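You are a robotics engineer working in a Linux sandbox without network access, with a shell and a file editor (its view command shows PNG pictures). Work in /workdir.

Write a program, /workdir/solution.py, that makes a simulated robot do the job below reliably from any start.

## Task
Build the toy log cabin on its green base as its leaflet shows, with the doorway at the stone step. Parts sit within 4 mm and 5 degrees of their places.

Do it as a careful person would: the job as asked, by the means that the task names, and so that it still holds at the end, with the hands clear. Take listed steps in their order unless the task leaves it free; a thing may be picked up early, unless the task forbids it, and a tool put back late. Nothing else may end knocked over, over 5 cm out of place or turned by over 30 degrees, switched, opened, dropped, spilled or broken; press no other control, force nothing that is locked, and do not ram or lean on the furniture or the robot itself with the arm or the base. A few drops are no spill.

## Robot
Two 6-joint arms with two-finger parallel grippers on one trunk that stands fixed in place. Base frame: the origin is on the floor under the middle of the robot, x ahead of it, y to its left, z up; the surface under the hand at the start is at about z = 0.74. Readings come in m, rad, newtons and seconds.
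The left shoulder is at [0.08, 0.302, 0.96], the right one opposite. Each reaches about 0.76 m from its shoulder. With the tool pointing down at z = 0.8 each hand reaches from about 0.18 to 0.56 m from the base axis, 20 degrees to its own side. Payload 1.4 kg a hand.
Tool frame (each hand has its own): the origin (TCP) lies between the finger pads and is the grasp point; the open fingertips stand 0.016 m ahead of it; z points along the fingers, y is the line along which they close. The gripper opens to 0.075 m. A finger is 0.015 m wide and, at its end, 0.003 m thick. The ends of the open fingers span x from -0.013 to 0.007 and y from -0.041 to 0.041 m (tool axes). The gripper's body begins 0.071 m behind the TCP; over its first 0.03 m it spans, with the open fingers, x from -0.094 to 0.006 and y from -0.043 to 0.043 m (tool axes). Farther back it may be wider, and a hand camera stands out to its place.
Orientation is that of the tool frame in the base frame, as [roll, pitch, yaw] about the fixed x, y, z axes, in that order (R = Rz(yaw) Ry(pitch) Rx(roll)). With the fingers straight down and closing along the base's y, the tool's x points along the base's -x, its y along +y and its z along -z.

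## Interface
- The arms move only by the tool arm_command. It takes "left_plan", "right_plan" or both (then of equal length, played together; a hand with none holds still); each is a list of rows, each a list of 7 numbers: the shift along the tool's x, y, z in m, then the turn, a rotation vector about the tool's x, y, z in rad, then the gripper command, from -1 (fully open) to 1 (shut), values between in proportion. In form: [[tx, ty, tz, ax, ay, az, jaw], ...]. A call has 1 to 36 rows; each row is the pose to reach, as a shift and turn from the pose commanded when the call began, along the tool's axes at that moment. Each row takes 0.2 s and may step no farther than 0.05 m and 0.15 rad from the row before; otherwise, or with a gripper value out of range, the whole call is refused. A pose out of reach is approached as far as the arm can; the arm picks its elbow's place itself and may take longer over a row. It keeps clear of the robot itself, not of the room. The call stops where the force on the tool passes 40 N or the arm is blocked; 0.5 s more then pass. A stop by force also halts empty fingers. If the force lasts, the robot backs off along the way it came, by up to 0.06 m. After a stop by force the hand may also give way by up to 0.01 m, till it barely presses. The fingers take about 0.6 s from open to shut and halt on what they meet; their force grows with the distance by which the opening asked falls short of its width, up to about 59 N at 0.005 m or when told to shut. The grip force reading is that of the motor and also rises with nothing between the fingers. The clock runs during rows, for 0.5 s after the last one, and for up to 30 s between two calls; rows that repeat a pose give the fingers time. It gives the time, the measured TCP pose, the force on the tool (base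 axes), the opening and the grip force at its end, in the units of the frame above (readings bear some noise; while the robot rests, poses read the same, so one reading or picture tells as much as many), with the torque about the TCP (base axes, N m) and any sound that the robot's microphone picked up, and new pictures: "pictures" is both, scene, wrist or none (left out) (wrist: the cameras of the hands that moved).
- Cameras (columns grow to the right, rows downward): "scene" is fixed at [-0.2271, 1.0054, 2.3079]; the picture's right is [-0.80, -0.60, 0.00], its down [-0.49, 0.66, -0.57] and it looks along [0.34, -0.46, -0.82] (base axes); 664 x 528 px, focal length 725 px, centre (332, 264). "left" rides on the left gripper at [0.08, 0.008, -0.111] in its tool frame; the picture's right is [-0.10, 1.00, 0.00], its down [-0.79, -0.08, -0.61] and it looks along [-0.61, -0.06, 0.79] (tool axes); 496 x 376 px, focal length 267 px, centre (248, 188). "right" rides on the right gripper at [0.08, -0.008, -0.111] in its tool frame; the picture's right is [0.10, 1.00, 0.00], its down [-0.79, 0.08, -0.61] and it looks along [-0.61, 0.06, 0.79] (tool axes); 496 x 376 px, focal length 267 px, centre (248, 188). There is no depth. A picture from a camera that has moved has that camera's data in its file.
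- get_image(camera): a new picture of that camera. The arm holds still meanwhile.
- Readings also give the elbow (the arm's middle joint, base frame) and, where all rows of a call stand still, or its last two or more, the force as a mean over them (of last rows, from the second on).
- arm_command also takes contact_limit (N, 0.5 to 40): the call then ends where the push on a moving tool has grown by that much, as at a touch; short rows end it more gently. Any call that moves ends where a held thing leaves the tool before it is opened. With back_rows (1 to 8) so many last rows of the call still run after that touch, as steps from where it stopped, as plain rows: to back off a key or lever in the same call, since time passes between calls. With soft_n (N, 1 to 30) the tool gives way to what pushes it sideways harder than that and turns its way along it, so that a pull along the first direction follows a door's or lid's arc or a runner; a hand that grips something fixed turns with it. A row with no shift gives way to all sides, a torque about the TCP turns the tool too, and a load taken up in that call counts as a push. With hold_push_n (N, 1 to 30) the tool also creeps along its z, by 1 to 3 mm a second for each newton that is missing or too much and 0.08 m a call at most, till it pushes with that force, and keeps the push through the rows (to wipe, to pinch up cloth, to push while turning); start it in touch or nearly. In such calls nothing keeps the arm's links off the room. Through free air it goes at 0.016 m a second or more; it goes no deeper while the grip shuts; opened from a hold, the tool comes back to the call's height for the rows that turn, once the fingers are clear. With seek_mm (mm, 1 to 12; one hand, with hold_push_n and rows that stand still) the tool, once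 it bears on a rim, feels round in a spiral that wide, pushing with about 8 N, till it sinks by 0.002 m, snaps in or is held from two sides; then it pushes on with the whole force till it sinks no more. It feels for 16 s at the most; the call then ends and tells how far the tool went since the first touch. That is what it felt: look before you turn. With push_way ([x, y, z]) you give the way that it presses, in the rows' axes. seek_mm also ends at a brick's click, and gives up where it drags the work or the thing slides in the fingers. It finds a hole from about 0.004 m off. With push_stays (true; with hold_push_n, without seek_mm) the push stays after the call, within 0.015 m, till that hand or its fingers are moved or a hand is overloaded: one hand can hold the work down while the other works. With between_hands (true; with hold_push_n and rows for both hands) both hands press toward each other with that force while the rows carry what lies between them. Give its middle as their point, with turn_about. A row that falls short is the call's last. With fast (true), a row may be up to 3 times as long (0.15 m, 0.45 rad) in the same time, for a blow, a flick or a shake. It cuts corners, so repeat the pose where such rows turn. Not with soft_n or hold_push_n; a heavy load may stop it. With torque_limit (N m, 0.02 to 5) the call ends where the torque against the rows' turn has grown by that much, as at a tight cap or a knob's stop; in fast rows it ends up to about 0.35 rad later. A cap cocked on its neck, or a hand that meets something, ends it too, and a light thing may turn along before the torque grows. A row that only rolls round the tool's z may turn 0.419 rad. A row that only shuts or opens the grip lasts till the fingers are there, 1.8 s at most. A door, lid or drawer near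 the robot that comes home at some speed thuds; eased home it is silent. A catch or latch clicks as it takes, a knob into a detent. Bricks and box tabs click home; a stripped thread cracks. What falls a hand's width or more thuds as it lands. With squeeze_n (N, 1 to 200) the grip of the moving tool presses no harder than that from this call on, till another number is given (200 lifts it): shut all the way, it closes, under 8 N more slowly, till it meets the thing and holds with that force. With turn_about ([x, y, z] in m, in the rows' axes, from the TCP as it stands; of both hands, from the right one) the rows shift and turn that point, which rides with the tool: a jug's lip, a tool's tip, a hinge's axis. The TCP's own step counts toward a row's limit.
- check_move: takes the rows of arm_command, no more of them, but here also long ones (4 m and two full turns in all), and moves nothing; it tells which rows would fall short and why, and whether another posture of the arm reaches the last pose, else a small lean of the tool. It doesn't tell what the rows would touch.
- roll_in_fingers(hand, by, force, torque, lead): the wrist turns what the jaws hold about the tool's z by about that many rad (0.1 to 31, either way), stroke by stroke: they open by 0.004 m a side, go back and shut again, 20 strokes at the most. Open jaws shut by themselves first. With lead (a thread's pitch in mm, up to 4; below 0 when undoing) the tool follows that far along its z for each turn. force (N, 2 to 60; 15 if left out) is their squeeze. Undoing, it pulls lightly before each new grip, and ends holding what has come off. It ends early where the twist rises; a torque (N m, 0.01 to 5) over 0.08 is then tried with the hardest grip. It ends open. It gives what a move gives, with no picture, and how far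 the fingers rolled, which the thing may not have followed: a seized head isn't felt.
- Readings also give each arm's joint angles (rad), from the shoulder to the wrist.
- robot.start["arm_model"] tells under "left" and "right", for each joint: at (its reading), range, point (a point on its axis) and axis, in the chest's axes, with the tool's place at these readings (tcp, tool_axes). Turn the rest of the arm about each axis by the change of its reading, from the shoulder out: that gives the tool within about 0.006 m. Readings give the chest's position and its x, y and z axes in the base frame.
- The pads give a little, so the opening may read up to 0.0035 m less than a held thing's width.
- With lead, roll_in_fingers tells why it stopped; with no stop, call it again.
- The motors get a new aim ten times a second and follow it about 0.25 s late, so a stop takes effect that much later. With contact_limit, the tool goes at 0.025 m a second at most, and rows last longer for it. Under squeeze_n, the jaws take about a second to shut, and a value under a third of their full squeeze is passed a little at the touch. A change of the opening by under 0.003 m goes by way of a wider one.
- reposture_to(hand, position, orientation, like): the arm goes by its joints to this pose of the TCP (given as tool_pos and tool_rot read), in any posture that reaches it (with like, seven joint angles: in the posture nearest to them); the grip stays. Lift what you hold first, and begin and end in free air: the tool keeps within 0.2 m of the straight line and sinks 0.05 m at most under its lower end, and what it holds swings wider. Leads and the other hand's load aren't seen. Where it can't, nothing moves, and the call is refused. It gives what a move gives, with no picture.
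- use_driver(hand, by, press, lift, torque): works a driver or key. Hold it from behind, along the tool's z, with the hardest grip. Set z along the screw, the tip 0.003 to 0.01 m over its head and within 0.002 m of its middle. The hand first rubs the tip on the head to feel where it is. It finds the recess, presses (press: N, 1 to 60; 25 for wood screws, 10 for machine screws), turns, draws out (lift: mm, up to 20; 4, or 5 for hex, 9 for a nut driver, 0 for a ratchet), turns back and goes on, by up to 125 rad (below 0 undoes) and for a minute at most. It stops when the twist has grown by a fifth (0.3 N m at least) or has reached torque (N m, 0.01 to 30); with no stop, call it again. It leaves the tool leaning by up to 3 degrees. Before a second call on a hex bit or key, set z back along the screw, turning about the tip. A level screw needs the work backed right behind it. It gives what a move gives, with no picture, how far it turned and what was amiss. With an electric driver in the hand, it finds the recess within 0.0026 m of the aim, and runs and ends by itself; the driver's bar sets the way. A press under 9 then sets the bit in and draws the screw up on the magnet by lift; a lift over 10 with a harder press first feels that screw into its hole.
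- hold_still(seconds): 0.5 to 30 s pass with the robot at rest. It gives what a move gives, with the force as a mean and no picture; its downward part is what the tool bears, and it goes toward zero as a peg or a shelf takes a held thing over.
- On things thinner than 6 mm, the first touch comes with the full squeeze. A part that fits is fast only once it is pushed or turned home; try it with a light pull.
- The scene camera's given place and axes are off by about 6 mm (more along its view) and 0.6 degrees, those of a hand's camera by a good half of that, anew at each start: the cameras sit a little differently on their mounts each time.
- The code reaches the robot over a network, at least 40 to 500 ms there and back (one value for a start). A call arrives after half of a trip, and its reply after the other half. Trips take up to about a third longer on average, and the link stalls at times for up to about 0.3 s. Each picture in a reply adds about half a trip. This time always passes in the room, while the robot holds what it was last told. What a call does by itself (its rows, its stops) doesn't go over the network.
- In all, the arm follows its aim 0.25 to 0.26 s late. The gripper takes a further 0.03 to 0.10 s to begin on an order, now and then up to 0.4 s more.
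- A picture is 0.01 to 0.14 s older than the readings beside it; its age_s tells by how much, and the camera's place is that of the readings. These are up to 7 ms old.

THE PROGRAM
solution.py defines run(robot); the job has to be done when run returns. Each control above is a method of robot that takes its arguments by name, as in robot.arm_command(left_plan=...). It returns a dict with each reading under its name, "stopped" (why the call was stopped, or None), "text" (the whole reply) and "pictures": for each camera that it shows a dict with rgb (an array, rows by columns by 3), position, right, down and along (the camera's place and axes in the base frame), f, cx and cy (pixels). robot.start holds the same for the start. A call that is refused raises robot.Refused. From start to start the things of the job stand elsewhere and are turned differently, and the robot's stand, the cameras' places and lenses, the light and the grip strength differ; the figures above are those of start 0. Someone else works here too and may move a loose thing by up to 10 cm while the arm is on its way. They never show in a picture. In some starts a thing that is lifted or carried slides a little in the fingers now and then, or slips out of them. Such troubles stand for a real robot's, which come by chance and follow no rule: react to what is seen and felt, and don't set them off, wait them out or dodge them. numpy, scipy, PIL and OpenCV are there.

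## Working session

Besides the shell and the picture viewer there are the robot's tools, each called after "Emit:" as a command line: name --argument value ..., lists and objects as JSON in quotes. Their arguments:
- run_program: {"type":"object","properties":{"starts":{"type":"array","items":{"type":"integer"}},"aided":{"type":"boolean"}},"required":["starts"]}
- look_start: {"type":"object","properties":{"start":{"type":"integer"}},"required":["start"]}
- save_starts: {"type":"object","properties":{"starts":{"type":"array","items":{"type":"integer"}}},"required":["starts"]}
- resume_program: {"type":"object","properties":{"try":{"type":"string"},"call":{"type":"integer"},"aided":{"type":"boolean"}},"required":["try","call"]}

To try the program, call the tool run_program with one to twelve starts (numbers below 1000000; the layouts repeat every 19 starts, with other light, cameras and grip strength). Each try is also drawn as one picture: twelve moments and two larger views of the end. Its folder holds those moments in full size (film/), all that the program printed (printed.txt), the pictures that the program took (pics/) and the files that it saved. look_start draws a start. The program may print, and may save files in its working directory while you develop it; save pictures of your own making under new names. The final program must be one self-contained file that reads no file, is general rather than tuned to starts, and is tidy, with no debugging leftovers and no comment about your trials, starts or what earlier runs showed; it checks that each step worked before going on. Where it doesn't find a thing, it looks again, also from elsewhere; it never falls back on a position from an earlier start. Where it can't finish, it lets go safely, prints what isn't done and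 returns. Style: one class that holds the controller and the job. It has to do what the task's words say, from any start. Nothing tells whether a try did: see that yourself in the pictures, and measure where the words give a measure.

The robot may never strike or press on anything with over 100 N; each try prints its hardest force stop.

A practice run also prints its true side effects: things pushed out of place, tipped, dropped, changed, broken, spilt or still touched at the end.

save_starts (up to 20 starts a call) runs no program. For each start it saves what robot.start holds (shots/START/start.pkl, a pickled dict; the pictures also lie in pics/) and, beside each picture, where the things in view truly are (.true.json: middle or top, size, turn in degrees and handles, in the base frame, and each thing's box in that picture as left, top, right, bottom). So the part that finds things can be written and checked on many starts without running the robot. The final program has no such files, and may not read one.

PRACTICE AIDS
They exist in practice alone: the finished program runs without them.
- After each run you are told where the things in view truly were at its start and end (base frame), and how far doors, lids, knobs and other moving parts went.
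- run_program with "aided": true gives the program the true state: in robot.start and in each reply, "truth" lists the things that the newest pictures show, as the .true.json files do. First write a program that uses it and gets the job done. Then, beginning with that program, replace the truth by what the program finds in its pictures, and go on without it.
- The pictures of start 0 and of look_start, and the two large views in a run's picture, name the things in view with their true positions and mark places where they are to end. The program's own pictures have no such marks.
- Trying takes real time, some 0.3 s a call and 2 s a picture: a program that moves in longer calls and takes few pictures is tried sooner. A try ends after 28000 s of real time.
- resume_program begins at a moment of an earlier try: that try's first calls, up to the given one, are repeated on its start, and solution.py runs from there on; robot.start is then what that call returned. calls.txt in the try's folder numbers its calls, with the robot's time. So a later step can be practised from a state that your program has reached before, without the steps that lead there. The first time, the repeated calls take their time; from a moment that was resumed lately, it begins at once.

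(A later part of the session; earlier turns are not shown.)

```bash
cd /workdir; cat src/j_work.py src/z_run.py
```

```text
    # Handling the parts.

    def pick(self, arm, part, grip):
        """Grips a part and lifts it. Gives up if the part is not as it was seen before."""
        def above(height):
            return lambda: pose(way_out(self.place(part) @ grip.entry) * height) @ self.place(part) @ grip.entry

        def in_place():
            return part in self.parts and part.support > 0.3 and self.has_room(arm, above(0)(), part)

        arm.opening, part.support, part.expected = grip.opening, 0, 0.7
        if not self.travel(arm, above(grip.rise + 0.015)(), focus=part):
            return False
        rough = np.diag(1 / spread(7, 4, 7, 3, 3, 3))
        if not (in_place() and self.steer(arm, arm.hand, above(grip.rise + 0.013), rough, part) < 1.8 and in_place()):
            return False
        fine = np.diag(1 / spread(2.5, 2, 1.5, 2, 2.5, 2))
        self.settle(arm, arm.hand, above(0)(), fine, 5)
        if self.misfit(arm.hand, above(0)(), fine) > 2:
            return False
        self.hand_over(part, arm.hand)
        arm.held, part.seat, part.seated, part.grip = part, None, False, grip
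        self.set_fingers(arm, 0)
        self.note('gripped', round(arm.width / MM, 1), 'of', grip.width / MM)  # DEV
        if not grip.least < arm.width < grip.width + 0.003:
            self.let_go(arm, None)
            self.back_off(arm, way_out(self.place(arm.hand)), grip.rise + 0.015, part)
            return False

        # The pads square the part up; along them it stays as it was seen, and there it may slide.
        across = abs(grip.tool[:2, 1]).argmax()
        part.sliding = np.array([across == 1, across == 0, True, across == 0 or grip.rounded, across == 1, False])
        part.play = np.where(part.sliding, spread(1, 1, 0.6, 1.2, 1, 1), spread(0.4, 0.4, 0.4, 0.6, 0.6, 0.6))
        seen = twist_to(inv(grip.entry), self.local(part))
        self.reset(part, arm.hand, moved(inv(grip.tool), seen * part.sliding), part.play)
        part.expected = 0.7
        self.back_off(arm, self.place(part)[:3, 2], 0.035, part)
        return True

    def back_off(self, arm, way, distance, focus=None):
        hands = pose(np.outer((0.3, 1), way * distance)) @ self.place(arm.hand)
        self.drive(arm, self.solve(arm, hands)[0], 2 * CREEP, focus=focus)

    def let_go(self, arm, parent):
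        part, arm.held = arm.held, None
        self.hand_over(part, parent)
        part.expected = 0.7
        self.set_fingers(arm, min(part.grip.opening, part.grip.width + 0.012))

    def press(self, arm, part, height):
        """Lowers a held part by the shoulder alone, a little firmer each time, till it is this low."""
        for firmness in (0.001, 0.003, 0.005):
            place = self.place(part)
            if place[2, 3] > height:
                rise = place[2, :3] @ self.joint_twists(arm, part)[:3, 1]
                turn = SHOULDER * (height - firmness - place[2, 3]) / rise
                self.drive(arm, [self.true_angles(arm) + turn], CREEP, look=False, free=False)

    def look_after_push(self, arm):
        self.loosen(self.base, spread(0.3, 0.3, 0, 0, 0, 0.1))
        for part in self.parts:
            self.loosen(part, JOLT * (part.parent is self.base))
        self.relax(arm, focus=arm.held)

    def lower(self, arm, part, goal, stages, tolerance):
        """Lines a held part up so that the shoulder's arc leads it past each rim, and lowers it.

        Gives how far beside its goal the part was headed in the last stage that it came to, and that stage.
        """
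        def lined_up():
            return moved(pose(stage.rim * UP) @ goal(), arc * (stage.hover - stage.rim))

        def height():
            return (self.place(part) - goal())[2, 3]

        upright = levelling(goal())
        for stage in [stage for stage in stages[:-1] if height() > stage.rim - MM] + stages[-1:]:
            if stage is not stages[0]:
                tolerance = np.maximum(tolerance, spread(0.7, 0.7, 0, 0, 0, 0.5))
            arc = self.joint_twists(arm, part)[:, 1]
            arc /= (upright @ arc)[2]
            sheared = (np.eye(6) - np.outer(upright @ arc - np.eye(6)[2], np.eye(6)[2])) @ upright
            misfit = self.steer(arm, part, lined_up, sheared / tolerance[:, None], part)
            offset = (sheared @ twist_to(lined_up(), self.place(part)))[:2]
            if misfit > 4:
                break
            self.press(arm, part, goal()[2, 3] + stage.depth)
            self.look_after_push(arm)
            self.note('lower', offset / MM, twist_to(goal(), self.place(part)) / UNIT, round(part.support, 2))  # DEV
            if height() > stage.depth + MM:
                break
        return offset, stage

    def centre(self, arm, part, due):
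        """Shifts a held part that is down, and with it the parts below, toward the middle of their slack."""
        across = 0.7 if part.kind == 'gable' else 1.2
        tolerance = np.maximum(2 * FINE[part.kind] * [0, 0, 0, 1, 1, 1], spread(1.2, across, 1, 0, 0, 1))
        for _ in range(3):
            place, upright = self.place(part), levelling(self.place(part))
            miss = upright @ twist_to(place, self.place(self.base) @ due) * [1, 1, 0, 0, 0, 1]
            goal, gauge = moved(place, inv(upright) @ miss), upright / tolerance[:, None]
            self.note('centre', miss / UNIT)  # DEV
            if self.misfit(part, goal, gauge) < 1 or not self.nudge(arm, part, goal, gauge, 0.25):
                break
            self.look_after_push(arm)

    def put(self, move):
        """Sets a held part into its seat, or down on a spot of the table. Lets go once it is down."""
        arm, part, seat = move.arm, move.part, move.seat
        stages = seat.stages if seat else [new_stage(8, 0, 0.8, (4, 4))]
        bearings = seat.bearings if seat else np.zeros((1, 3))
        tolerance = FINE[part.kind] * (1 if seat else [4, 4, 2, 1.5, 1.5, 4])

        def goal(aside=np.zeros(6)):
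            return moved((self.place(self.base) @ self.seat_place(seat) if seat else move.spot) @ move.turn, aside)

        def hover():
            return pose((stages[0].hover + 0.01) * UP) @ goal()

        def is_down(margin):
            miss = carry(self.place(part), bearings) - carry(goal(), bearings)
            return miss[:, 2].max() < margin and (not seat or abs(miss).max() < 0.005)

        aside, misses = np.zeros(6), []
        for attempt in range(9):
            if attempt == 0 or self.apart(part, hover()):
                hand = hover() @ inv(self.local(part))
                if (attempt and not self.has_room(arm, hand)) or not self.travel(arm, hand, focus=part):
                    return False
            if seat and (self.base.lost or part.support < 0.15):
                return False
            offset, stage = self.lower(arm, part, lambda: goal(aside), stages, tolerance)
            if is_down(0.0036 if attempt else 0.0026):
                if seat:
                    self.centre(arm, part, seat.place @ move.turn)
                self.release(move, goal())
                return True
            held, camera = (inv(level(goal(), 0)) @ [self.place(part), self.place(arm.camera)])[:, :3, 3]
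            misses.append((aside[:2] + offset, stage))
            aside[:2] = next_aim(misses, stages, unit(held - camera)[:2])
            self.note('aim', stages.index(stage), misses[-1][0] / MM, aside[:2] / MM)  # DEV
            stage = stage if attempt % 3 < 2 else stages[0]
            self.back_off(arm, UP, max(goal()[2, 3] + stage.hover + MM - held[2], 0.003), part)
        return False

    def release(self, move, goal):
        """Opens the fingers, draws them back, and sees where the part has come to rest."""
        arm, part, seat = move.arm, move.part, move.seat
        self.let_go(arm, self.base if seat else None)
        part.moves, part.failures = part.moves + 1, defaultdict(float)
        if seat:
            part.seat, part.due = seat, seat.place @ move.turn
            rest = self.seat_place(seat) @ move.turn
            slid = np.clip(twist_to(rest, self.local(part)), -KNOCK, KNOCK) * [1, 1, 0, 0, 0, 1]
            self.reset(part, self.base, moved(rest, slid), np.zeros(6))
            self.doubt(self.neighbours(seat))
        else:
            self.reset(part, None, level(self.place(part), goal[2, 3]), spread(2, 2, 0.2, 1, 0.2, 2))
        self.back_off(arm, way_out(self.place(arm.hand)), part.grip.rise + 0.012, part)

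    def set_aside(self, move):
        """Frees the hand of a part that would not go down where it was meant to."""
        for _ in range(2):
            picks = {move.arm: np.where(move.choice, 0, np.inf)}
            aside = cheapest_of(self.relays(move.part, move.seat or self.last_seat(move.part), picks))
            if aside and self.put(aside):
                return
        raise GiveUp(f'a {move.part.kind} could not be set down')

    # Checking the cabin.

    def ends_step(self, seat):
        return seat is [other for other in self.seats if other.step == seat.step][-1]

    def neighbours(self, seat):
        """The parts to check once a seat is filled: its step's when that is whole, at the end the roof's too."""
        step = [other for other in self.seats if other.step == seat.step and self.ends_step(seat)]
        return [part for part in self.parts if part.seat in (self.seats[-3:] if seat is self.seats[-1] else [seat, *step])]

    def doubt(self, parts):
        for part in parts:
            self.loosen(part, KNOCK)
            part.support = 0

    def is_seated(self, part):
        """Whether a part lies in its seat. If so, the filter is told that it lies flat there."""
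        seat = part.seat
        rest = self.seat_place(seat) @ inv(seat.place) @ part.due
        heights = (carry(inv(rest) @ self.local(part), seat.bearings) - seat.bearings)[:, 2]
        miss = twist_to(part.due, self.local(part))
        self.note('seated', part.kind, miss / UNIT, heights / MM, round(part.support, 2))  # DEV
        if heights.max() > 0.0027 or norm(miss[:3]) > 0.0037 or norm(miss[3:]) > 4.5 * DEG:
            return False
        self.assume(self.base, part, rest, spread(5, 5, 0.3, 0.7, 0.3 if len(heights) > 1 else 1, 5))
        return True

    def inspect(self, arm, parts, sides=1):
        """Looks at parts till each has shown well in its seat from so many sides, or twice out of it."""
        verdicts = {part: [True] * bool(part.support > 0.5 and self.is_seated(part)) for part in parts}
        across = self.place(arm.hand)[:2, 1]
        facing = np.arctan2(-across[0], across[1]) * arm.side / DEG
        for part, yaw in product(parts, sorted((-60, 10, -110), key=lambda yaw: abs(yaw - facing) < 35)):
            unsure = [each for each in parts if sum(verdicts[each]) < sides and verdicts[each].count(False) < 2]
            if part in unsure:
                self.doubt(unsure)
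                part.expected = 0.7
                self.look_at(arm, self.place(part)[:3, 3], yaw, 10, 0.2, part)
                for each in unsure:
                    if each.support > (0.4 if each is part else 0.6):
                        verdicts[each].append(self.is_seated(each))
        for part in parts:
            part.seated = verdicts[part][-1:] == [True]
            if not verdicts[part]:
                self.forget(part)

    # The job.

    def open_seats(self):
        return [seat for seat in self.seats if not any(part.seat is seat and part.seated for part in self.parts)]

    def carry_out(self, move):
        arm, part, seat = move.arm, move.part, move.seat
        self.note('plan', part.kind, arm.name, round(move.cost, 1), self.place(part)[:2, 3], move.grip.label, 'seat %d' % self.seats.index(seat) if seat else move.spot[:2, 3])  # DEV
        try:
            if not self.pick(arm, part, move.grip):
                part.failures[arm] += 2 * move.choice
            elif not self.put(move):
                self.set_aside(move)
                self.setbacks[seat, arm] += 1
                below = [other for other in self.parts if other.seat and seat and other.seat.step == seat.step - 1]
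                self.doubt(below)
                self.inspect(arm, below)
            elif seat:
                self.inspect(arm, self.neighbours(seat), 1 + self.ends_step(seat))
        except Slipped:
            self.note('SLIPPED')  # DEV
            self.let_go(arm, None)
            self.forget(part)
            self.back_off(arm, UP, 0.04)

    def build(self):
        tries = Counter()
        while self.open_seats():
            seat = self.open_seats()[0]
            self.checkpoint(seat)  # DEV
            tries[seat] += 1
            if tries[seat] > 16:
                raise GiveUp(f'a {seat.kind} could not be seated')
            if not self.searched:
                self.search()
            known = self.loose(seat.kind) or any(part.seat is seat for part in self.parts)
            move = self.next_move(seat) if known else None
            if move:
                self.carry_out(move)
            else:
                tries[seat] += 4
                for part in self.loose(seat.kind):
                    self.forget(part)
                self.rouse(1)

    def clear_hands(self):
        """Lowers what a hand still holds till it rests, lets go, and takes both hands away."""
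        for arm in self.arms:
            if arm.held:
                with suppress(Slipped):
                    self.press(arm, arm.held, self.place(arm.held)[2, 3] - 0.02)
                self.let_go(arm, None)
                self.back_off(arm, UP, 0.05)
        for arm in sorted(self.arms, key=lambda arm: arm.parked):
            self.park(arm)

    def run(self):
        try:
            if self.base is not None:  # DEV
                self.survey = lambda: None  # DEV
            self.survey()
            self.build()
        except (GiveUp, self.robot.Refused) as reason:
            print(f'Not finished: {reason}. Not in place:', ', '.join(seat.kind for seat in self.open_seats()))
        with suppress(GiveUp, self.robot.Refused):
            self.clear_hands()


def run(robot):
    CabinBuilder(robot).run()
```

```bash
cd /workdir; cat src/i_plan.py src/g_move.py
```

```text
    # Planning.

    def rate(self, arm, part, places, obstacles, among, picking=False):
        """The cost of some of the grips on a part, at each of these places and in each of its turns."""
        tools, entries, rises, openings, swings = (
            grip_values(part.kind, name) for name in ('tool', 'entry', 'rise', 'opening', 'swings'))
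        places = (places[:, None] @ part.solid.symmetries)[:, :, None]
        costs = np.zeros((*places.shape[:2], len(tools))) + np.where(among, 0, np.inf)
        if picking:
            chosen = np.isfinite(costs) & swings
            swung = carry_balls((places @ entries @ inv(tools))[chosen], part_balls(part.solid))
            costs[chosen] = np.where(room_between(swung, obstacles + self.fixtures).min(1) > 0, 0, np.inf)
            tools = entries
        low = places @ tools
        for hands in (low, pose(way_out(low) * (rises[:, None] + 0.01)) @ low):
            angles, chosen = np.zeros((*costs.shape, 6)), np.isfinite(costs)
            angles[chosen], reached = self.solve(arm, hands[chosen])
            costs[chosen] += np.where(reached, (np.maximum(0.9 - angles[chosen, 2], 0) / 0.4) ** 2, np.inf)
            for opening in np.unique(openings[np.isfinite(costs).any((0, 1))]):
                chosen = np.isfinite(costs) & (openings == opening)
                room = self.room(arm, angles[chosen], opening, obstacles, loaded=False)
                costs[chosen] += np.where(room > MM, (np.maximum(0.006 - room, 0) / 0.003) ** 2, np.inf)
        chosen = np.isfinite(costs)
        costs[chosen] += 2 * (room_between(carry_balls(hands[chosen], SIGHT), self.fixtures).min(1) < 0)
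        return costs

    def rate_pick(self, arm, part, among, seat=None):
        """The cost of the grips on a part where it lies, now or when a seat's turn has come."""
        costs = self.rate(arm, part, self.place(part)[None], self.obstacles(part, seat), among, picking=True)[0]
        return costs + grip_values(part.kind, 'cost') + part.failures[arm]

    def rate_put(self, arm, part, seat, among):
        goal = self.place(self.base) @ seat.place
        costs = self.rate(arm, part, goal[None], self.obstacles(part, seat), among)[0]
        return costs + grip_values(part.kind, 'doubt') + 2 * self.setbacks[seat, arm]

    def best_move(self, arm, part, here, there, **target):
        """The cheapest way to take a part to a seat or a spot, given the costs of the grips at both ends."""
        costs = here[:, None] + there
        first, second, index = np.unravel_index(costs.argmin(), costs.shape)
        turn, grip = part.solid.symmetries[first], Record(**vars(grips_for(part.kind)[index]))
        grip.tool, grip.entry = turn @ grip.tool, turn @ grip.entry
        choice = np.full(here.shape, False)
        choice[first, index] = True
        return Record(cost=costs.min(), arm=arm, part=part, grip=grip, choice=choice,
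                      turn=part.solid.symmetries[second] @ inv(turn), **target)

    def free_spots(self, part):
        """Places on the table, in reach of an arm, where a part has room all round."""
        x, y, yaw = np.array(list(product(np.arange(0.27, 0.6, 0.04), np.arange(-0.4, 0.45, 0.04),
                                          range(0, 180, 30)))).T
        spots = pose(np.c_[x, y, 0 * x + TABLE_Z - part.solid.low[2]]) @ turned('z', yaw)
        balls = carry_balls(spots, part_balls(part.solid))
        room = room_between(balls, self.obstacles(part) + self.fixtures).min(1)
        cells = ((balls[..., :2] - CELLS[0, :2]) / CELL).round().astype(int)
        free = grown(self.table.reshape(len(CELL_X), -1) >= 0, -4)[cells[..., 0], cells[..., 1]].all(1)
        chosen = np.flatnonzero(free & (room > 0.012) & (np.hypot(x - 0.06, abs(y) - 0.3) < 0.52))
        return spots[self.random.permutation(chosen)[:150]]

    def relays(self, part, seat, picks):
        """Moves that set a part down on a free spot; their cost includes the way on to its seat."""
        def cheapest(costs):
            return np.isfinite(costs.min(0)) & (costs.min(0) <= np.sort(costs.min(0))[9])

        spots, onward, moves = self.free_spots(part), [], []
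        for arm in self.arms:
            puts = self.rate_put(arm, part, seat, ~grip_values(part.kind, 'swings')) + grip_values(part.kind, 'cost')
            costs = self.rate(arm, part, spots, self.obstacles(part, seat), cheapest(puts))
            onward.append((costs + puts.min(0)).min((1, 2)))
        for arm, here in picks.items():
            costs = self.rate(arm, part, spots, self.obstacles(part), cheapest(here))
            for spot, there, rest in zip(spots, costs, np.min(onward, 0)):
                detour = 3 + 2 * norm((spot - self.place(part))[:2, 3]) + min(rest, 40)
                moves.append(self.best_move(arm, part, here, there + detour, seat=None, spot=spot))
        return moves

    def plan(self, seat, parts, straight=True):
        """The best move toward a seat: straight there if that is allowed, or first to a spot."""
        moves = []
        for limit in (4, np.inf):
            among = grip_values(seat.kind, 'cost') < limit
            picks = {part: {arm: self.rate_pick(arm, part, among) for arm in self.arms} for part in parts}
            for arm in self.arms if straight else ():
                puts = self.rate_put(arm, parts[0], seat, among)
                moves += [self.best_move(arm, part, picks[part][arm], puts, seat=seat) for part in parts]
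            if any(move.cost < 7 for move in moves):
                break
        else:
            part = min(parts, key=lambda part: np.min(list(picks[part].values())))
            moves += self.relays(part, seat, picks[part])
        return cheapest_of(moves)

    def last_seat(self, part):
        return [seat for seat in self.seats if seat.kind == part.kind][-1]

    def is_endangered(self, part):
        """Whether the growing cabin will make a loose part much harder to pick up than it is now."""
        def ease(limit, seat=None):
            return min(self.rate_pick(arm, part, grip_values(part.kind, 'cost') < limit, seat).min()
                       for arm in self.arms)

        part.handy = part.handy or part.moves > 0 or ease(3, self.last_seat(part)) < 5
        return not part.handy and ease(np.inf, self.last_seat(part)) > ease(np.inf) + 4

    def next_move(self, seat):
        """What to do for an open seat: clear what lies on it, save parts from being walled in, or fill it."""
        for part in sorted((part for part in self.parts if part.seat), key=lambda part: -part.seat.step):
            if part.seat.step > seat.step:
                return self.plan(part.seat, [part], straight=False)
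        for part in self.loose():
            if part.kind != seat.kind and self.is_endangered(part):
                move = self.plan(self.last_seat(part), [part], straight=False)
                if move:
                    return move
        parts = [part for part in self.parts if part.seat is seat] or self.loose(seat.kind)
        move = self.plan(seat, parts)
        balls = np.array([carry_balls(self.place(part), part_balls(part.solid)) for part in parts])
        gaps = {part: room_between(balls, [(part.solid, self.place(part))]).min()
                for part in self.loose() if part not in parts}
        for part in sorted(gaps, key=gaps.get):
            if move is None and gaps[part] < 0.04:
                move = self.plan(self.last_seat(part), [part], straight=False)
        return move

    def seat_place(self, seat):
        """A seat's pose on the base, shifted with the parts that it rests on."""
        points, shifts = carry(seat.place, seat.bearings), np.zeros(seat.bearings.shape)
        for below in self.parts:
            if below.seat and below.seat.step < seat.step:
                inside = np.max([depth_in(hull, carry(inv(below.due), points)) for hull in below.solid.hulls], 0)
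                shifts[inside > -MM] = (carry(self.local(below) @ inv(below.due), points) - points)[inside > -MM]
        shifts -= np.clip(shifts, -seat.slack, seat.slack)
        span = points[-1] - points[0]
        yaw = np.cross(span, shifts[-1] - shifts[0])[2] / (span @ span + 1e-9)
        return pose(points.mean(0) + shifts.mean(0), yaw * UP) @ pose(-points.mean(0)) @ seat.place

    # Moving. Paths are planned in true joint angles.

    def solve(self, arm, hands, bend=LEAST_BEND):
        """The true joint angles that bring the hand to these poses, and whether they do."""
        return inverse(arm.chain, inv(self.local(arm.parent)) @ hands @ inv(self.local(arm.hand)), bend)

    def hand_at(self, arm, angles):
        return self.local(arm.parent) @ forward(arm.chain, angles)[0] @ self.local(arm.hand)

    def reading_for(self, arm, angles, lag):
        return angles - self.errors(arm, angles - self.errors(arm, angles, lag)[0], lag)[0]

    def take_readings(self, arm, angles):
        turn, arm.angles = angles - arm.angles, angles
        arm.lag = np.clip(arm.lag + turn / PLAY, -1, 1)
        kept, drift = np.exp(-norm(turn) / 0.4), slice(arm.slot.stop - 6, arm.slot.stop)
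        self.mean[drift] *= kept
        self.cov[drift] *= kept
        self.cov[:, drift] *= kept
        self.cov[drift, drift] += np.diag(DRIFT ** 2) * (1 - kept ** 2)

    def send(self, arm, commands, opening=None, **options):
        """Plays joint commands as rows; a new opening comes with the last. Gives the last reply.

        Rows count from the pose last commanded. A call that is cut short leaves that pose unknown,
        so it is then set anew; a stop also takes the other hand's command back to where that hand is.
        """
        for first in range(0, len(commands), 36):
            tools = forward(arm.chain, np.array([arm.command, *commands[first:first + 36]]))[0]
            rows = np.c_[twist_to(tools[0], tools[1:]), np.full(len(tools) - 1, 1 - 2 * arm.opening / OPEN)]
            last = first + 36 >= len(commands)
            if last and opening is not None:
                arm.opening, rows[-1, 6] = opening, 1 - 2 * opening / OPEN
            reply = self.robot.arm_command(**{arm.name + '_plan': rows.tolist()}, **(options if last else {}))
            arm.command = commands[first:first + 36][-1]
            if reply['stopped'] or 'out of reach' in reply['text']:
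                self.note('STOP', reply['stopped'], [l for l in reply['text'].split('\n') if 'reach' in l])  # DEV
                return {**self.reanchor(arm, reply), 'stopped': reply['stopped'] or 'out of reach'}
        return reply

    def reanchor(self, arm, reply):
        for each in self.arms if reply['stopped'] else [arm]:
            each.command = joint_readings(each.chain, reply, each.name)
        with suppress(self.robot.Refused):
            reply = self.robot.reposture_to(hand=arm.name, position=reply[arm.name + '_tool_pos'],
                                            orientation=reply[arm.name + '_tool_rot'],
                                            like=reply[arm.name + '_joint angles'])
        return reply

    def read(self, reply):
        for arm in self.arms:
            arm.width = reply[arm.name + '_width']
            self.take_readings(arm, joint_readings(arm.chain, reply, arm.name))

    def drive(self, arm, path, step=STRIDE, look=True, focus=None, free=True):
        """Moves through joint angles, making up for friction and backlash, and then looks.

        Joints that are to stay get a command in the middle of their dead band, where they don't creep.
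        """
        commands, corners = [arm.command], []
        here, lag, way = self.true_angles(arm), arm.lag, np.zeros(6)
        for there in path:
            way = np.where(abs(there - here) > 1e-4, np.sign(there - here), way)
            lag = np.where(way, way, lag)
            lead = way * (dead_band(arm.chain, there) + np.where(way > 0, *arm.push)) - SAG
            if step < STRIDE:
                commands += joint_steps(arm.chain, commands[-1], self.reading_for(arm, here, lag) + lead, STRIDE)
            corners.append(self.reading_for(arm, there, lag))
            commands += joint_steps(arm.chain, commands[-1], corners[-1] + lead, step)
            here = there
        rest = max(2 - len(commands), min(1 + look * (1 + (here[2] < TRAVEL_BEND)), len(commands) // 4))
        reply = self.send(arm, commands[1:] + commands[-1:] * rest, **({'pictures': 'wrist'} if look else {}))
        for corner in corners[:-1] if not reply['stopped'] else ():
            self.take_readings(arm, corner)
        self.read(reply)
        miss = (arm.angles - corners[-1]) * abs(way)
        self.note('drive', len(commands) - 1 + rest, way.astype(int), miss * 1000, reply['stopped'] or '')  # DEV
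        if step == STRIDE or reply['stopped']:
            arm.push = arm.push / 2
        elif free:
            arm.push = np.clip(arm.push - 0.5 * miss * way * np.array([way > 0, way < 0]), -0.005, 0.01)
        if arm.held and (arm.width < arm.held.grip.least - MM or 'left the tool' in (reply['stopped'] or '')):
            raise Slipped
        if look:
            pictures = reply.get('pictures') or self.robot.get_image(camera=arm.name)['pictures']
            self.observe(arm, pictures[arm.name], focus)
        return not reply['stopped']

    def relax(self, arm, **options):
        self.drive(arm, [self.true_angles(arm)], CREEP, **options)

    def set_fingers(self, arm, opening):
        slack = joint_steps(arm.chain, arm.command, arm.angles - SAG, STRIDE) or [arm.command]
        self.read(self.send(arm, slack + slack[-1:], opening, squeeze_n=SQUEEZE))

    def joint_twists(self, arm, frame):
        """A frame's twist for each joint's turn, as columns."""
        return adjoint(inv(self.place(frame)) @ self.place(arm)) @ forward(arm.chain, self.true_angles(arm))[1]

    def nudge(self, arm, frame, goal, gauge, caution):
        """Brings a frame nearer to a goal, by those joints that do more good than their jitter harms."""
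        in_tool = inv(self.place(arm)) @ self.place(frame)
        used = np.array(list(product((0, 1), repeat=6)))[:, None]
        there = np.tile(self.true_angles(arm), (len(used), 1))
        low, high = joint_limits(arm.chain)
        for _ in range(2):
            tools, twists, _ = forward(arm.chain, there)
            miss = gauge @ twist_to(self.local(arm.parent) @ tools @ in_tool, goal)[..., None]
            effects = gauge @ adjoint(inv(in_tool)) @ twists * used
            rows = np.swapaxes(effects, 1, 2)
            turns = np.linalg.solve(rows @ effects + 100 * np.eye(6), rows @ miss)
            turns = np.clip(there + turns[..., 0], low - 0.025, high + 0.025) - there
            there = there + turns
        left = miss - effects @ turns[..., None]
        best = ((left ** 2).sum((1, 2)) + caution * ((effects * jitter(there[0])) ** 2).sum((1, 2))).argmin()
        return best > 0 and self.drive(arm, [there[best]], CREEP, look=False)

    def misfit(self, frame, goal, gauge):
        """How far a frame is from a goal. A gauge turns a twist into shares of what is allowed."""
        self.note('miss', twist_to(self.place(frame), goal) / UNIT, (gauge @ twist_to(self.place(frame), goal)))  # DEV
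        return abs(gauge @ twist_to(self.place(frame), goal)).max()

    def settle(self, arm, frame, goal, gauge, tries):
        """Nudges a frame to a goal by the arm's readings alone. Says whether the arm has moved."""
        for done in range(tries):
            if self.misfit(frame, goal, gauge) < 1 + done / 15:
                return done > 0
            if not self.nudge(arm, frame, goal, gauge, 0.25 if done < tries - 2 else 1):
                return done > 0
        return True

    def steer(self, arm, frame, goal, gauge, focus):
        """Settles and looks till a frame is seen at its goal, which is asked for anew after each look.

        Gives the misfit that is left.
        """
        for done in range(3):
            if self.misfit(frame, goal(), gauge) < 1.2 + done / 8 or self.apart(frame, goal()):
                break
            if not self.settle(arm, frame, goal(), gauge, 7):
                break
            self.relax(arm, focus=focus)
        return self.misfit(frame, goal(), gauge)

    def apart(self, frame, goal):
        """Whether a frame is too far from a goal to be nudged there."""
        return (abs(twist_to(self.place(frame), goal)) > spread(40, 40, 40, 20, 20, 20)).any()

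    def hand_cloud(self, arm, opening):
        """The balls that stand for a hand and what it holds."""
        held = [carry_balls(self.local(arm.held), part_balls(arm.held.solid))] if arm.held else []
        return np.vstack([hand_balls(round(opening, 3)), *held])

    def obstacles(self, skip=None, seat=None):
        """What stands on the table now, or what will stand there when a seat's turn has come."""
        things = [part for part in self.things() if part is not skip and part.parent in (None, self.base)]
        built = []
        if seat:
            turn = self.seats.index(seat)
            wanted = [later.kind for later in self.seats[turn + 1:]] + ['base']
            things = [part for part in things if part.kind in wanted and part.parent is None]
            built = [(SHAPES[done.kind], self.place(self.base) @ done.place) for done in self.seats[:turn]]
        return [(part.solid, self.place(part)) for part in things] + built

    def room(self, arm, angles, opening, obstacles, loaded=True):
        """How much room an arm has at each of these postures; the fingers may come closest."""
        hands, wrist = self.hand_at(arm, angles), forward(arm.chain, angles)[2][..., 3:5, :]
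        wrist = np.concatenate([carry(self.local(arm.parent), wrist), np.full((len(angles), 2, 1), 0.05)], -1)
        cloud = self.hand_cloud(arm, opening) if loaded else hand_balls(opening)
        balls = np.concatenate([carry_balls(hands, cloud), wrist], 1)
        gaps = np.minimum(room_between(balls, obstacles), room_between(balls, self.fixtures) - 0.004)
        y, z, radius = np.moveaxis(balls[..., 1:], -1, 0)
        gaps = np.minimum(gaps, np.minimum(y - self.sides[0], self.sides[1] - y) - radius)
        gaps = np.minimum(gaps, np.minimum(y * arm.side + 0.27, z - TABLE_Z + np.where(radius, 0.008, 0.02)) - radius)
        return (gaps - 0.006 * (radius > 0)).min(1)

    def has_room(self, arm, hand, skip=None):
        """Whether a hand pose is in reach and clear of all but one part."""
        angles = self.solve(arm, hand[None])[0]
        return (norm(twist_to(self.hand_at(arm, angles[0]), hand)[:3]) < 0.004
                and self.room(arm, angles, max(arm.opening, arm.width), self.obstacles(skip))[0] > -0.002)

    def route(self, arm, hand):
        """The lowest path to a hand pose that keeps well over all that stands on the table."""
        opening, obstacles = max(arm.opening, arm.width), self.obstacles()
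        goal = self.solve(arm, hand)[0]
        ends = self.hand_at(arm, np.array([self.true_angles(arm), goal]))
        x, y, z, radius = np.moveaxis(carry_balls(ends, self.hand_cloud(arm, opening)), -1, 0)
        near = norm(ends[0, :2, 3] - ends[1, :2, 3]) < 0.03 and norm(twist_to(*ends)[3:]) < 0.3
        floor = ends[:, 2, 3].max() if near else TABLE_Z + 0.064 + (ends[:, 2, 3] - z.min(1)).max()
        _, side, top = SHAPES['robot'].high
        under = (z - radius < top) & (abs(y) - radius < side)
        ends[:, 0, 3] += np.maximum(0, (SHAPES['robot'].high[0] + 0.015 + radius - x) * under).max(1)
        bend, lows = LEAST_BEND if near else TRAVEL_BEND, self.solve(arm, ends)[0]
        wanted = np.full(7, 0.008 if near else 0.016)
        wanted[[0, -1]] = np.minimum(wanted[0], self.room(arm, lows, opening, obstacles) - 0.002)
        routes = []
        for pull, height in product((0, 0.06, 0.14), floor + np.arange(0, 0.17, 0.02)):
            tops = ends.copy()
            tops[:, 2, 3] = np.maximum(ends[:, 2, 3], height)
            highs = self.solve(arm, tops)[0]
            vias = self.hand_at(arm, np.linspace(*self.solve(arm, tops, bend)[0], 4))
            vias[:, 2, 3] = np.linspace(*tops[:, 2, 3], 4)
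            vias[:, 0, 3] -= np.clip(vias[:, 0, 3] - 0.42, 0, pull)
            path = np.vstack([lows[0], highs[0], self.solve(arm, vias, bend)[0], highs[1], lows[1]])
            rooms = self.room(arm, np.linspace(path[:-1], path[1:], 7).reshape(-1, 6), opening, obstacles)
            routes.append((np.maximum(wanted - rooms.reshape(7, -1), 0).sum(), path))
            if routes[-1][0] == 0:
                break
        path = np.vstack([min(routes, key=lambda route: route[0])[1], goal])
        self.note('travel', len(routes), round(min(route[0] for route in routes) * 1000))  # DEV
        for i in reversed(range(len(path) - 1)):
            path[i] = np.where(abs(path[i] - path[i + 1]) < 0.01, path[i + 1], path[i])
        return path

    def travel(self, arm, hand, **options):
        """Takes a hand to a pose, with the other one out of the way. After a stop it tries once more, slowly."""
        for other in self.arms:
            if other is not arm and not other.parked:
                self.park(other)
        arm.parked = False
        return any(self.drive(arm, self.route(arm, hand), step, **options) for step in (STRIDE, STRIDE / 2))

    def park(self, arm):
        for height in (0.96, 1.02):
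            hand = hand_pose((0.26, arm.side * 0.36, height), 10 * arm.side)
            arm.parked = arm.parked or self.drive(arm, self.route(arm, hand), look=False)
        if not arm.parked:
            raise GiveUp(f'the {arm.name} arm is stuck')
```

```bash
cd /workdir; cat src/e_class.py src/f_look.py src/h_survey.py
```

```text
class GiveUp(Exception):
    """The job cannot be carried on."""


class Slipped(Exception):
    """A part has left the fingers."""


class CabinBuilder:
    """What is known of the arms and the parts, the means to move and look, and the job itself."""

    def __init__(self, robot):
        self.robot = robot
        self.mean, self.cov = np.zeros(0), np.zeros((0, 0))
        self.arms = [self.new_arm('left', 1), self.new_arm('right', -1)]
        self.base, self.parts, self.seats = None, [], SEATS
        self.interest, self.table = 1.0 * IN_REACH, np.zeros(len(CELLS))
        self.fixtures = [(SHAPES['robot'], np.eye(4)), (SHAPES['unseen'], pose((0.5, 0, TABLE_Z)))]
        self.sides = np.array([-0.44, 0.56])
        self.setbacks, self.searched = Counter(), False
        self.random = np.random.default_rng(0)

    # The filter. A frame hangs on its parent by an anchor pose and a small, uncertain twist.

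    def new_slot(self, sigma):
        slot = slice(len(self.mean), len(self.mean) + len(sigma))
        self.mean, self.cov = np.pad(self.mean, (0, len(sigma))), np.pad(self.cov, (0, len(sigma)))
        self.cov[slot, slot] = np.diag(sigma ** 2)
        return slot

    def new_frame(self, parent, anchor, sigma, **more):
        return Record(parent=parent, anchor=anchor, slot=self.new_slot(sigma), **more)

    def new_arm(self, name, side):
        start = self.robot.start
        chain = arm_chain(start, name)
        angles = joint_readings(chain, start, name)
        arm = Record(name=name, side=side, chain=chain, angles=angles, command=angles,
                     lag=np.zeros(6), push=np.zeros((2, 6)), opening=OPEN, width=start[name + '_width'],
                     held=None, parked=False, views=None, cast=colour_cast(start['pictures'][name]),
                     parent=self.new_frame(None, np.eye(4), spread(6, 6, 6, 0.4, 0.4, 0.4)),
                     slot=self.new_slot(ARM_ERRORS))
        arm.hand = self.new_frame(arm, np.eye(4), spread(1.5, 1.5, 1.5, 0.5, 0.5, 0.5), kind='hand')
        arm.camera = self.new_frame(arm.hand, camera_mount(side), spread(2.5, 2.5, 4.5, 0.35, 0.35, 0.35))
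        return arm

    def errors(self, arm, angles, lag):
        """What has to be added to an arm's joint readings, and the terms that make it up."""
        terms = error_terms(arm.chain, angles, lag)
        return terms @ self.mean[arm.slot] - PLAY * lag, terms

    def true_angles(self, arm):
        return arm.angles + self.errors(arm, arm.angles, arm.lag)[0]

    def local(self, frame):
        return moved(frame.anchor, self.mean[frame.slot])

    def locate(self, frame):
        """A frame's pose in the room, and how its twist depends on the filter's state."""
        if frame is None:
            return np.eye(4), np.zeros((6, len(self.mean)))
        if hasattr(frame, 'chain'):
            errors, terms = self.errors(frame, frame.angles, frame.lag)
            local, twists, _ = forward(frame.chain, frame.angles + errors)
            own = twists @ terms
        else:
            local, own = self.local(frame), np.eye(6)
        place, effect = self.locate(frame.parent)
        effect = adjoint(inv(local)) @ effect
        effect[:, frame.slot] += own
        return place @ local, effect

    def place(self, frame):
        return self.locate(frame)[0]

    def relate(self, viewer, frames):
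        """The poses of frames as seen from another, and how their twists depend on the state."""
        origin, by_viewer = self.locate(viewer)
        places, effects = zip(*map(self.locate, frames))
        places = inv(origin) @ np.array(places)
        return places, np.vstack([effect - adjoint(inv(place)) @ by_viewer
                                  for place, effect in zip(places, effects)])

    def loosen(self, frame, sigma):
        self.cov[frame.slot, frame.slot] += np.diag(sigma ** 2)

    def reset(self, frame, parent, anchor, sigma):
        frame.parent, frame.anchor = parent, anchor
        self.mean[frame.slot] = self.cov[frame.slot] = self.cov[:, frame.slot] = 0
        self.loosen(frame, sigma)

    def hand_over(self, frame, parent):
        """Hangs a frame on another parent and keeps all that is known of it."""
        places, effect = self.relate(parent, [frame])
        change = np.eye(len(self.mean))
        change[frame.slot] = effect
        frame.parent, frame.anchor = parent, places[0]
        self.mean[frame.slot] = 0
        self.cov = change @ self.cov @ change.T

    def gain(self, effect, information):
        return self.cov @ effect.T @ inv(np.eye(len(effect)) + information @ effect @ self.cov @ effect.T)

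    def cov_after(self, effect, information):
        gain = self.gain(effect, information)
        kept = np.eye(len(self.mean)) - gain @ information @ effect
        cov = kept @ self.cov @ kept.T + gain @ information @ gain.T
        return (cov + cov.T) / 2

    def assume(self, viewer, frame, place, sigma):
        """Takes in that a frame has this pose as seen from another."""
        (seen,), effect = self.relate(viewer, [frame])
        information = np.diag(sigma ** -2)
        self.mean = self.mean + self.gain(effect, information) @ information @ twist_to(seen, place)
        self.cov = self.cov_after(effect, information)

    # Looking.

    def match(self, view, arm, bodies, trust, reaches, prior):
        """Fits the state to a picture's edges. Gives each body's support and edges found, and the covariance."""
        solids = [body.solid for body in bodies]
        places, effect = self.relate(arm.camera, bodies)
        for reach in reaches:
            edges = visible_edges(view, solids, places)
            start = edge_motion(view, edges, places)[0]
            offsets, clear = find_edges(view, edges, start, reach)
            for _ in range(3):
                pixels, slopes = edge_motion(view, edges, places)
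                miss = offsets - ((pixels - start) * edges.normals).sum(1)
                weight = clear * trust[edges.body] * (edges.coloured | (reach < 5))
                weight = weight / (1 + (2 * miss / reach) ** 2) ** 2
                weight /= (1 + np.bincount(edges.body, weight)[edges.body] / 60) * (reach / 2) ** 2
                information, pull = normal_equations(edges, slopes, miss, weight, len(bodies))
                gain = self.gain(effect, information)
                self.mean = prior + gain @ (pull + information @ effect @ (self.mean - prior))
                places, effect = self.relate(arm.camera, bodies)
        found = (clear > 0) & (abs(miss) < 1.3)
        self.shown = Record(edges=edges, pixels=pixels, miss=miss, clear=clear, found=found)  # DEV
        return Record(support=np.array([support(edges, slopes, found, i) for i in range(len(bodies))]),
                      found=np.bincount(edges.body, found, len(bodies)), cov=self.cov_after(effect, information))

    def outline(self, view, arm, body):
        return silhouette(view, body.solid, inv(self.place(arm.camera)) @ self.place(body))

    def view_from(self, arm, picture):
        """A picture made ready for use. The robot's trunk and the hand hide some of it."""
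        view, arm.hand.solid = make_view(picture, arm.cast), hand_shape(round(arm.width, 4))
        view.blocked = behind_robot(view, self.place(arm.camera))
        view.hidden = grown(view.blocked | self.outline(view, arm, arm.hand), 4)
        view.hidden[250:] = True
        return view

    def fit_fingers(self, arm, picture):
        view = self.view_from(arm, picture)
        self.cov = self.match(view, arm, [arm.hand], np.ones(1), (24, 16, 10, 6, 3, 2), self.mean).cov

    def observe(self, arm, picture, focus=None):
        """Brings all that is known into line with a picture; the part in focus gets more care."""
        view = self.view_from(arm, picture)
        if self.base is None and not self.find_base(view, arm):
            return
        self.cov[arm.slot, arm.slot][-6:, -6:] += np.diag(DRIFT / 5) ** 2
        if arm.held:
            self.refresh(arm.held)
        areas = {part: (self.outline(view, arm, part) & ~view.hidden).sum() for part in self.things()}
        bodies = [arm.hand] + [part for part in areas if areas[part] > 40]
        trust = np.array([arm.held is None] + [True] * (len(bodies) - 1), float)
        prior = self.mean
        landmark = max((part for part in areas if part.parent is None), key=areas.get)
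        if areas[landmark] > 300:
            self.take_hint(view, arm, landmark)
        fit = self.match(view, arm, bodies, trust, (10, 6, 3, 2), prior)
        absent = np.array([0] + [self.absence(view, arm, body) for body in bodies[1:]])
        self.note('fit', [(b.kind, round(q, 2), round(a, 2)) for b, q, a in zip(bodies, fit.support, absent)])  # DEV
        least = np.array([(0.3 if body is focus else 0.5) * (body in self.loose()) for body in bodies])
        cabin = np.array([self.base in (body, body.parent) for body in bodies])
        astray = areas[self.base] > 4000 and fit.support[cabin].max() < 0.25
        gone = is_gone(absent, fit.support) | (fit.support < least) | (cabin & astray)
        if gone.any():
            self.mean, trust = prior, trust * ~gone
            fit = self.match(view, arm, bodies, trust, (10, 6, 3, 2), prior)
        self.cov = fit.cov
        for body, share, found, lack in zip(bodies, fit.support, fit.found, absent):
            there = not is_gone(lack, share)
            body.support, body.found = share * there, found * there
        if astray:
            self.refit(view, arm, bodies, trust, self.base)
        self.base.lost = astray and self.base.support < 0.25
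        if focus in bodies and focus.support < focus.expected:
            self.refit(view, arm, bodies, trust, focus)
            focus.expected = np.clip(focus.support - 0.1, 0.25, 0.7)
        for part in self.loose():
            if part in bodies and is_gone(self.absence(view, arm, part), part.support):
                self.forget(part)
        if arm.held is None:
            self.discover(view, arm)

    def refresh(self, part):
        """Each picture shows a held part alike, so only a clear shift is kept from the last one."""
        shift = self.mean[part.slot]
        self.reset(part, part.parent, moved(part.anchor, shift - np.clip(shift, -part.play, part.play)), part.play)

    def forget(self, part):
        """Strikes a part off the list, and makes the table round its last place worth a look."""
        self.note('forget', part.kind)  # DEV
        self.parts.remove(part)
        self.rouse(0.1 + 2 * (norm(CELLS[:, :2] - self.place(part)[:2, 3], axis=1) < 0.15))

    def rouse(self, interest):
        self.interest, self.searched = self.interest + interest * IN_REACH, False
        for arm in self.arms:
            arm.views = None

    def loose(self, kind=None):
        return [part for part in self.parts if part.parent is None and kind in (None, part.kind)]

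    def missing(self):
        return Counter(seat.kind for seat in SEATS) - Counter(part.kind for part in self.parts)

    def things(self):
        return [self.base, *self.parts] if self.base else []

    def absence(self, view, arm, body):
        """The share of a body's outline in which the ground shows."""
        labels = view.labels[grown(self.outline(view, arm, body), -1) & ~view.hidden]
        return ((labels == TABLE) | ((labels == GREEN) & (body is not self.base))).sum() / (len(labels) + 30)

    def shift_by_colour(self, view, arm, body, steps):
        """The place in the camera's frame, near the known one, where a body covers its colour best."""
        others = [self.outline(view, arm, part) for part in self.parts if part is not body]
        worth = colour_worth(view, body.solid.colour, np.any([view.hidden, *others], 0))
        return climb(view, worth, body.solid.bulk, self.relate(arm.camera, [body])[0][0], steps)[1]

    def take_hint(self, view, arm, body):
        """Where the camera's place is too unsure for edges, starts from a body's patch of colour."""
        (place,), effect = self.relate(arm.camera, [body])
        doubt = effect @ self.cov @ effect.T
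        if np.sqrt(np.trace(doubt[:3, :3])) * view.focal / norm(place[:3, 3]) < 6:
            return
        steps = np.diag(spread(8, 8, 6, 2, 2, 3))[range(6) if body is self.base else [0, 1]]
        found = self.shift_by_colour(view, arm, body, steps)
        sigma = spread(2, 2, 2, 1.5, 1.5, 1) if body is self.base else spread(2, 2, 9, 9, 9, 9)
        miss, cov = twist_to(place, found), self.cov
        if miss @ inv(doubt + np.diag(sigma ** 2)) @ miss < 36:
            self.assume(arm.camera, body, found, sigma)
        self.cov = cov

    def refit(self, view, arm, bodies, trust, part):
        """Fits a part afresh from several starts, and keeps the best fit if it is clearly better.

        The farther a fit has a held part slide from where it was gripped, the more edges have to bear it out.
        """
        def slide():
            return abs((part.grip.tool @ self.local(part))[2, 3]) if part is arm.held else 0

        index = bodies.index(part)
        trust = np.where(np.arange(len(bodies)) == index, 1, trust)
        sigma, ways = spread(4, 2, 4, 4, 6, 3) if part.parent else spread(5, 5, 0.2, 1, 0.2, 5), [0, 1, 5]
        starts = [self.local(part)]
        if part is self.base:
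            sigma = spread(16, 16, 0.1, 0.05, 0.05, 6)
        elif part is arm.held:
            sigma, ways = np.where(part.sliding, 4, 2) * part.play, np.flatnonzero(part.sliding)
            starts += [inv(part.grip.tool) @ pose(-drop * MM * UP) for drop in range(0, 21, 5)]
        along = np.eye(3)[ways[0]] * MM
        shifts = [-5 * along, 5 * along, 5 * MM * UP, -14 * along, 14 * along]
        starts += [starts[0] @ pose(shift) for shift in shifts[:5 if part.parent else 2]]
        found = self.place(arm.camera) @ self.shift_by_colour(view, arm, part, np.diag(sigma)[ways])
        mean, cov, slid = self.mean, self.cov, slide()
        best = (max(part.support + 0.1, 0.35), mean, cov, part.anchor)
        for count, start in enumerate([inv(self.place(part.parent)) @ found, *starts]):
            if best[0] > 0.85 or (count > 2 and part.support > 0.6):
                break
            self.mean, self.cov = mean.copy(), cov.copy()
            self.reset(part, part.parent, start, sigma)
            fit = self.match(view, arm, bodies, trust, (6, 3, 2), self.mean)
            self.note('refit', part.kind, round(fit.support[index], 2), fit.found[index], part.found, twist_to(starts[0], self.local(part)) / UNIT)  # DEV
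            needed = (0.95 + 40 * np.clip(slide() - slid, 0, 0.01)) * part.found
            if fit.support[index] > best[0] and fit.found[index] > needed and self.absence(view, arm, part) < 0.25:
                part.support, part.found, slid = fit.support[index], fit.found[index], slide()
                best = (part.support, self.mean, fit.cov, start)
        _, self.mean, self.cov, part.anchor = best

    def find_base(self, view, arm):
        if ((view.labels == GREEN) & ~view.hidden).sum() < 8000:
            return False
        camera = self.place(arm.camera)
        misfit, place = recognise_base(view, camera, view.hidden)
        self.note('base', round(misfit, 2))  # DEV
        step = silhouette(view, shape(SHAPES['base'].pieces[1:2]), place)
        if misfit < 0.15 and (step & ~view.hidden & (view.labels > GREEN)).sum() > max(200, 0.6 * step.sum()):
            self.base = self.new_frame(None, level(camera @ place, TABLE_Z), spread(40, 40, 0.1, 0.05, 0.05, 10),
                                       kind='base', solid=SHAPES['base'], support=1, lost=False)
        return self.base is not None

    def discover(self, view, arm):
        """Adds the loose parts that are not known well, and maps the free table.

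        A part has to show whole, but for an end at the table's very front, under the robot's trunk.
        """
        sure = [part for part in self.things() if part is self.base or part.parent or part.support > 0.8]
        known = grown(np.any([self.outline(view, arm, part) for part in sure], 0), 3)
        cut = view.hidden.copy()
        cut[[0, -1]] = cut[:, [0, -1]] = True
        camera, ground_shows = self.place(arm.camera), known | (view.labels == TABLE)
        odd = np.zeros_like(cut)
        for colours, kinds, size in (([WOOD, BROWN, RED], KINDS[:-1], 0.25),
                                     ([GREY], KINDS[-1:], 0.09 * ('chimney' in self.missing()))):
            patches = grown(grown(np.isin(view.labels, colours) & ~known & ~view.hidden, -1), 1)
            blobs = cv2.connectedComponents(patches.astype(np.uint8))[1]
            for index in np.flatnonzero(np.bincount(blobs.ravel())[1:] > 120) + 1:
                blob = blobs == index
                ring = grown(blob, 5) & ~grown(blob, 2) & ~cut
                if not ring.any() or ground_shows[ring].mean() < 0.7:
                    continue
                corners = ground(view, camera, np.argwhere(blob)[::20, ::-1], TABLE_Z)
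                if norm(corners - camera[:3, 3], axis=1).max() < 2.4 * (camera[2, 3] - TABLE_Z):
                    odd |= blob & (norm(np.ptp(corners, axis=0)) < size)
                    cuts = ground(view, camera, np.argwhere(grown(blob, 3) & cut)[:, ::-1], TABLE_Z + 0.01)
                    if (cuts[:, 0] < TABLE_FRONT + 0.025).all() and (norm(cuts - cuts[:1], axis=1) < 0.06).all():
                        self.add_part(view, arm, *recognise(view, camera, blob, known | cut, kinds))
        known = grown(np.any([self.outline(view, arm, part) for part in self.things()], 0), 4)
        self.map_table(view, camera, cut, known, grown(odd & ~known, -3))

    def add_part(self, view, arm, score, kind, place):
        """Takes a guess for a part if its edges bear it out better than those of a part known there."""
        if score < 0.7:
            return
        mean, cov = self.mean, self.cov
        part = self.new_frame(None, place, spread(8, 8, 0.2, 1, 0.2, 8), kind=kind, solid=SHAPES[kind],
                              seat=None, seated=False, handy=False, moves=0, failures=defaultdict(float))
        fit = self.match(view, arm, [arm.hand, part], np.arange(2), (5, 3, 2), self.mean)
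        part.support, self.cov = fit.support[1], fit.cov
        middle = np.array([[(*place[:3, 3], 0)]])
        rivals = [other for other in self.loose() if room_between(middle, [(other.solid, self.place(other))]) < 0.003]
        self.note('new', kind, round(score, 2), round(part.support, 2), len(rivals))  # DEV
        if part.support < max([0.7] + [other.support + 0.05 for other in rivals]):
            self.mean, self.cov = mean, cov
        elif [other.kind for other in rivals] == [kind]:
            same = rivals[0]
            turns = part.solid.symmetries
            turn = turns[np.trace(inv(self.place(same)) @ self.place(part) @ turns, axis1=1, axis2=2).argmax()]
            self.reset(same, part, turn, np.zeros(6))
            self.hand_over(same, None)
            same.support, self.mean, self.cov = part.support, self.mean[:-6], self.cov[:-6, :-6]
        else:
            self.parts = [other for other in self.parts if other not in rivals] + [part]

    def map_table(self, view, camera, cut, known, odd):
        """Notes where the table shows. Round odd patches, which no known part explains, interest grows."""
        points = carry(inv(camera), CELLS)
        x, y = np.clip(project(view, points), 0, view.size - 1).astype(int).T
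        seen = ~cut[y, x] & (norm(points, axis=1) < 2.5 * (camera[2, 3] - TABLE_Z))
        self.table += np.where(view.labels[y, x] == TABLE, 1, -0.3 * ~known[y, x]) * seen
        round_odd = grown((seen & odd[y, x]).reshape(len(CELL_X), -1), 7).ravel()
        self.interest = np.where(round_odd, 3, self.interest * np.where(seen, 0.08, 1))

    # Finding the parts.

    def best_view(self, interest):
        """The arm and hand pose whose picture would show most of the cells of interest."""
        cells = np.arange(len(CELLS)).reshape(len(CELL_X), -1)[::4, ::4].ravel()
        x, y, yaw, lean = np.array(list(product((0.25, 0.33, 0.41, 0.49), np.arange(-0.06, 0.5, 0.08),
                                                range(-90, 91, 30), (-10, 5, 20, 35)))).T
        views = []
        for arm in self.arms:
            hands = hand_pose(np.c_[x, y * arm.side, 0.955 + lean * MM], yaw * arm.side, lean)
            if arm.views is None:
                angles, reached = self.solve(arm, hands)
                arm.views = 1.0 * (reached & (self.room(arm, angles, OPEN, self.obstacles()) > 0.02))
            usable = np.flatnonzero(arm.views)
            hands = hands[usable]
            cameras = hands @ self.local(arm.camera)
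            points = carry(inv(cameras), CELLS[cells])
            right, down = np.moveaxis(points[..., :2] / np.maximum(points[..., 2:], 0.01), -1, 0)
            worth = np.clip((0.85 - abs(right)) * 5, 0, 1) * np.clip((0.27 - abs(down + 0.39)) * 8, 0, 1)
            worth *= (cameras[:, :1, 3] > 0.32) | (CELLS[cells, 0] > 0.24)
            scores = worth * np.clip((0.55 - norm(points, axis=-1)) * 6, 0, 1) @ interest[cells]
            scores *= (0.8 if arm.parked else 1) * (1 - 0.3 * norm(hands[:, :3, 3] - self.place(arm.hand)[:3, 3], axis=1))
            scores *= arm.views[usable]
            views.append((scores.max(), arm, hands[scores.argmax()], usable[scores.argmax()]))
        score, arm, hand, best = max(views, key=lambda view: view[0])
        arm.views[(np.hypot(x - x[best], y - y[best]) < 0.09) & (yaw == yaw[best])] *= 0.5
        return score, arm, hand

    def look_at(self, arm, point, yaw, lean, distance, focus=None):
        """Looks at a point from a given side, if there is room for that."""
        hand = hand_pose((0, 0, 0), yaw * arm.side, lean)
        hand[:3, 3] = point - carry(hand @ self.local(arm.camera), np.array([[0, -0.3, 0.95]]) * distance)[0]
        hand[2, 3] = max(hand[2, 3], point[2] + 0.1)
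        angles = self.solve(arm, hand)[0]
        if self.room(arm, angles[None], OPEN, self.obstacles())[0] > 0.015:
            arm.opening = OPEN
            self.travel(arm, self.hand_at(arm, angles), focus=focus)

    def search(self, enough=np.inf):
        """Looks where there is most to see, till all parts are known and no view is worth enough."""
        for _ in range(30):
            if not self.missing() and enough == np.inf:
                break
            score, arm, hand = self.best_view(self.interest)
            self.note('survey', round(score), len(self.parts))  # DEV
            if score < (1 if self.missing() else enough):
                break
            arm.opening = OPEN
            self.travel(arm, hand)
        self.searched = True

    def survey(self):
        """Looks round till the base, the leaflet and all parts are known."""
        for arm in self.arms:
            self.fit_fingers(arm, self.robot.start['pictures'][arm.name])
        spots = [(0.41, 0.02), (0.5, -0.05), (0.32, 0.05), (0.42, -0.12), (0.45, 0.15)]
        for arm, yaw, spot in product(self.arms, (-10, -70), spots):
            if self.base is None:
                self.look_at(arm, np.array([*spot, TABLE_Z]), yaw, 10, 0.35)
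        if self.base is None:
            raise GiveUp('the base was not found')
        for arm in sorted(self.arms, key=lambda arm: arm.parked):
            for side in ((-80, 5, 0.28), (15, 15, 0.28)):
                self.look_at(arm, self.place(self.base)[:3, 3] + 0.02 * UP, *side)
        self.search(40)
        self.map_room()
        self.seats = sorted(SEATS, key=lambda seat: (seat.step, -(self.place(self.base) @ seat.place)[0, 3]))

    def map_room(self):
        """Takes the leaflet's place and the table's sides from the map."""
        score, place = leaflet_place(self.table)
        if score > 0.4:
            self.fixtures[1] = (SHAPES['leaflet'], place)
        free = (self.table > 0).reshape(len(CELL_X), -1).sum(0) > 20
        self.sides = CELL_Y[free][[0, -1]]
        self.note('room', round(score, 2), place[:2, 3], round(np.arctan2(place[1, 0], place[0, 0]) / DEG), self.sides)  # DEV
```

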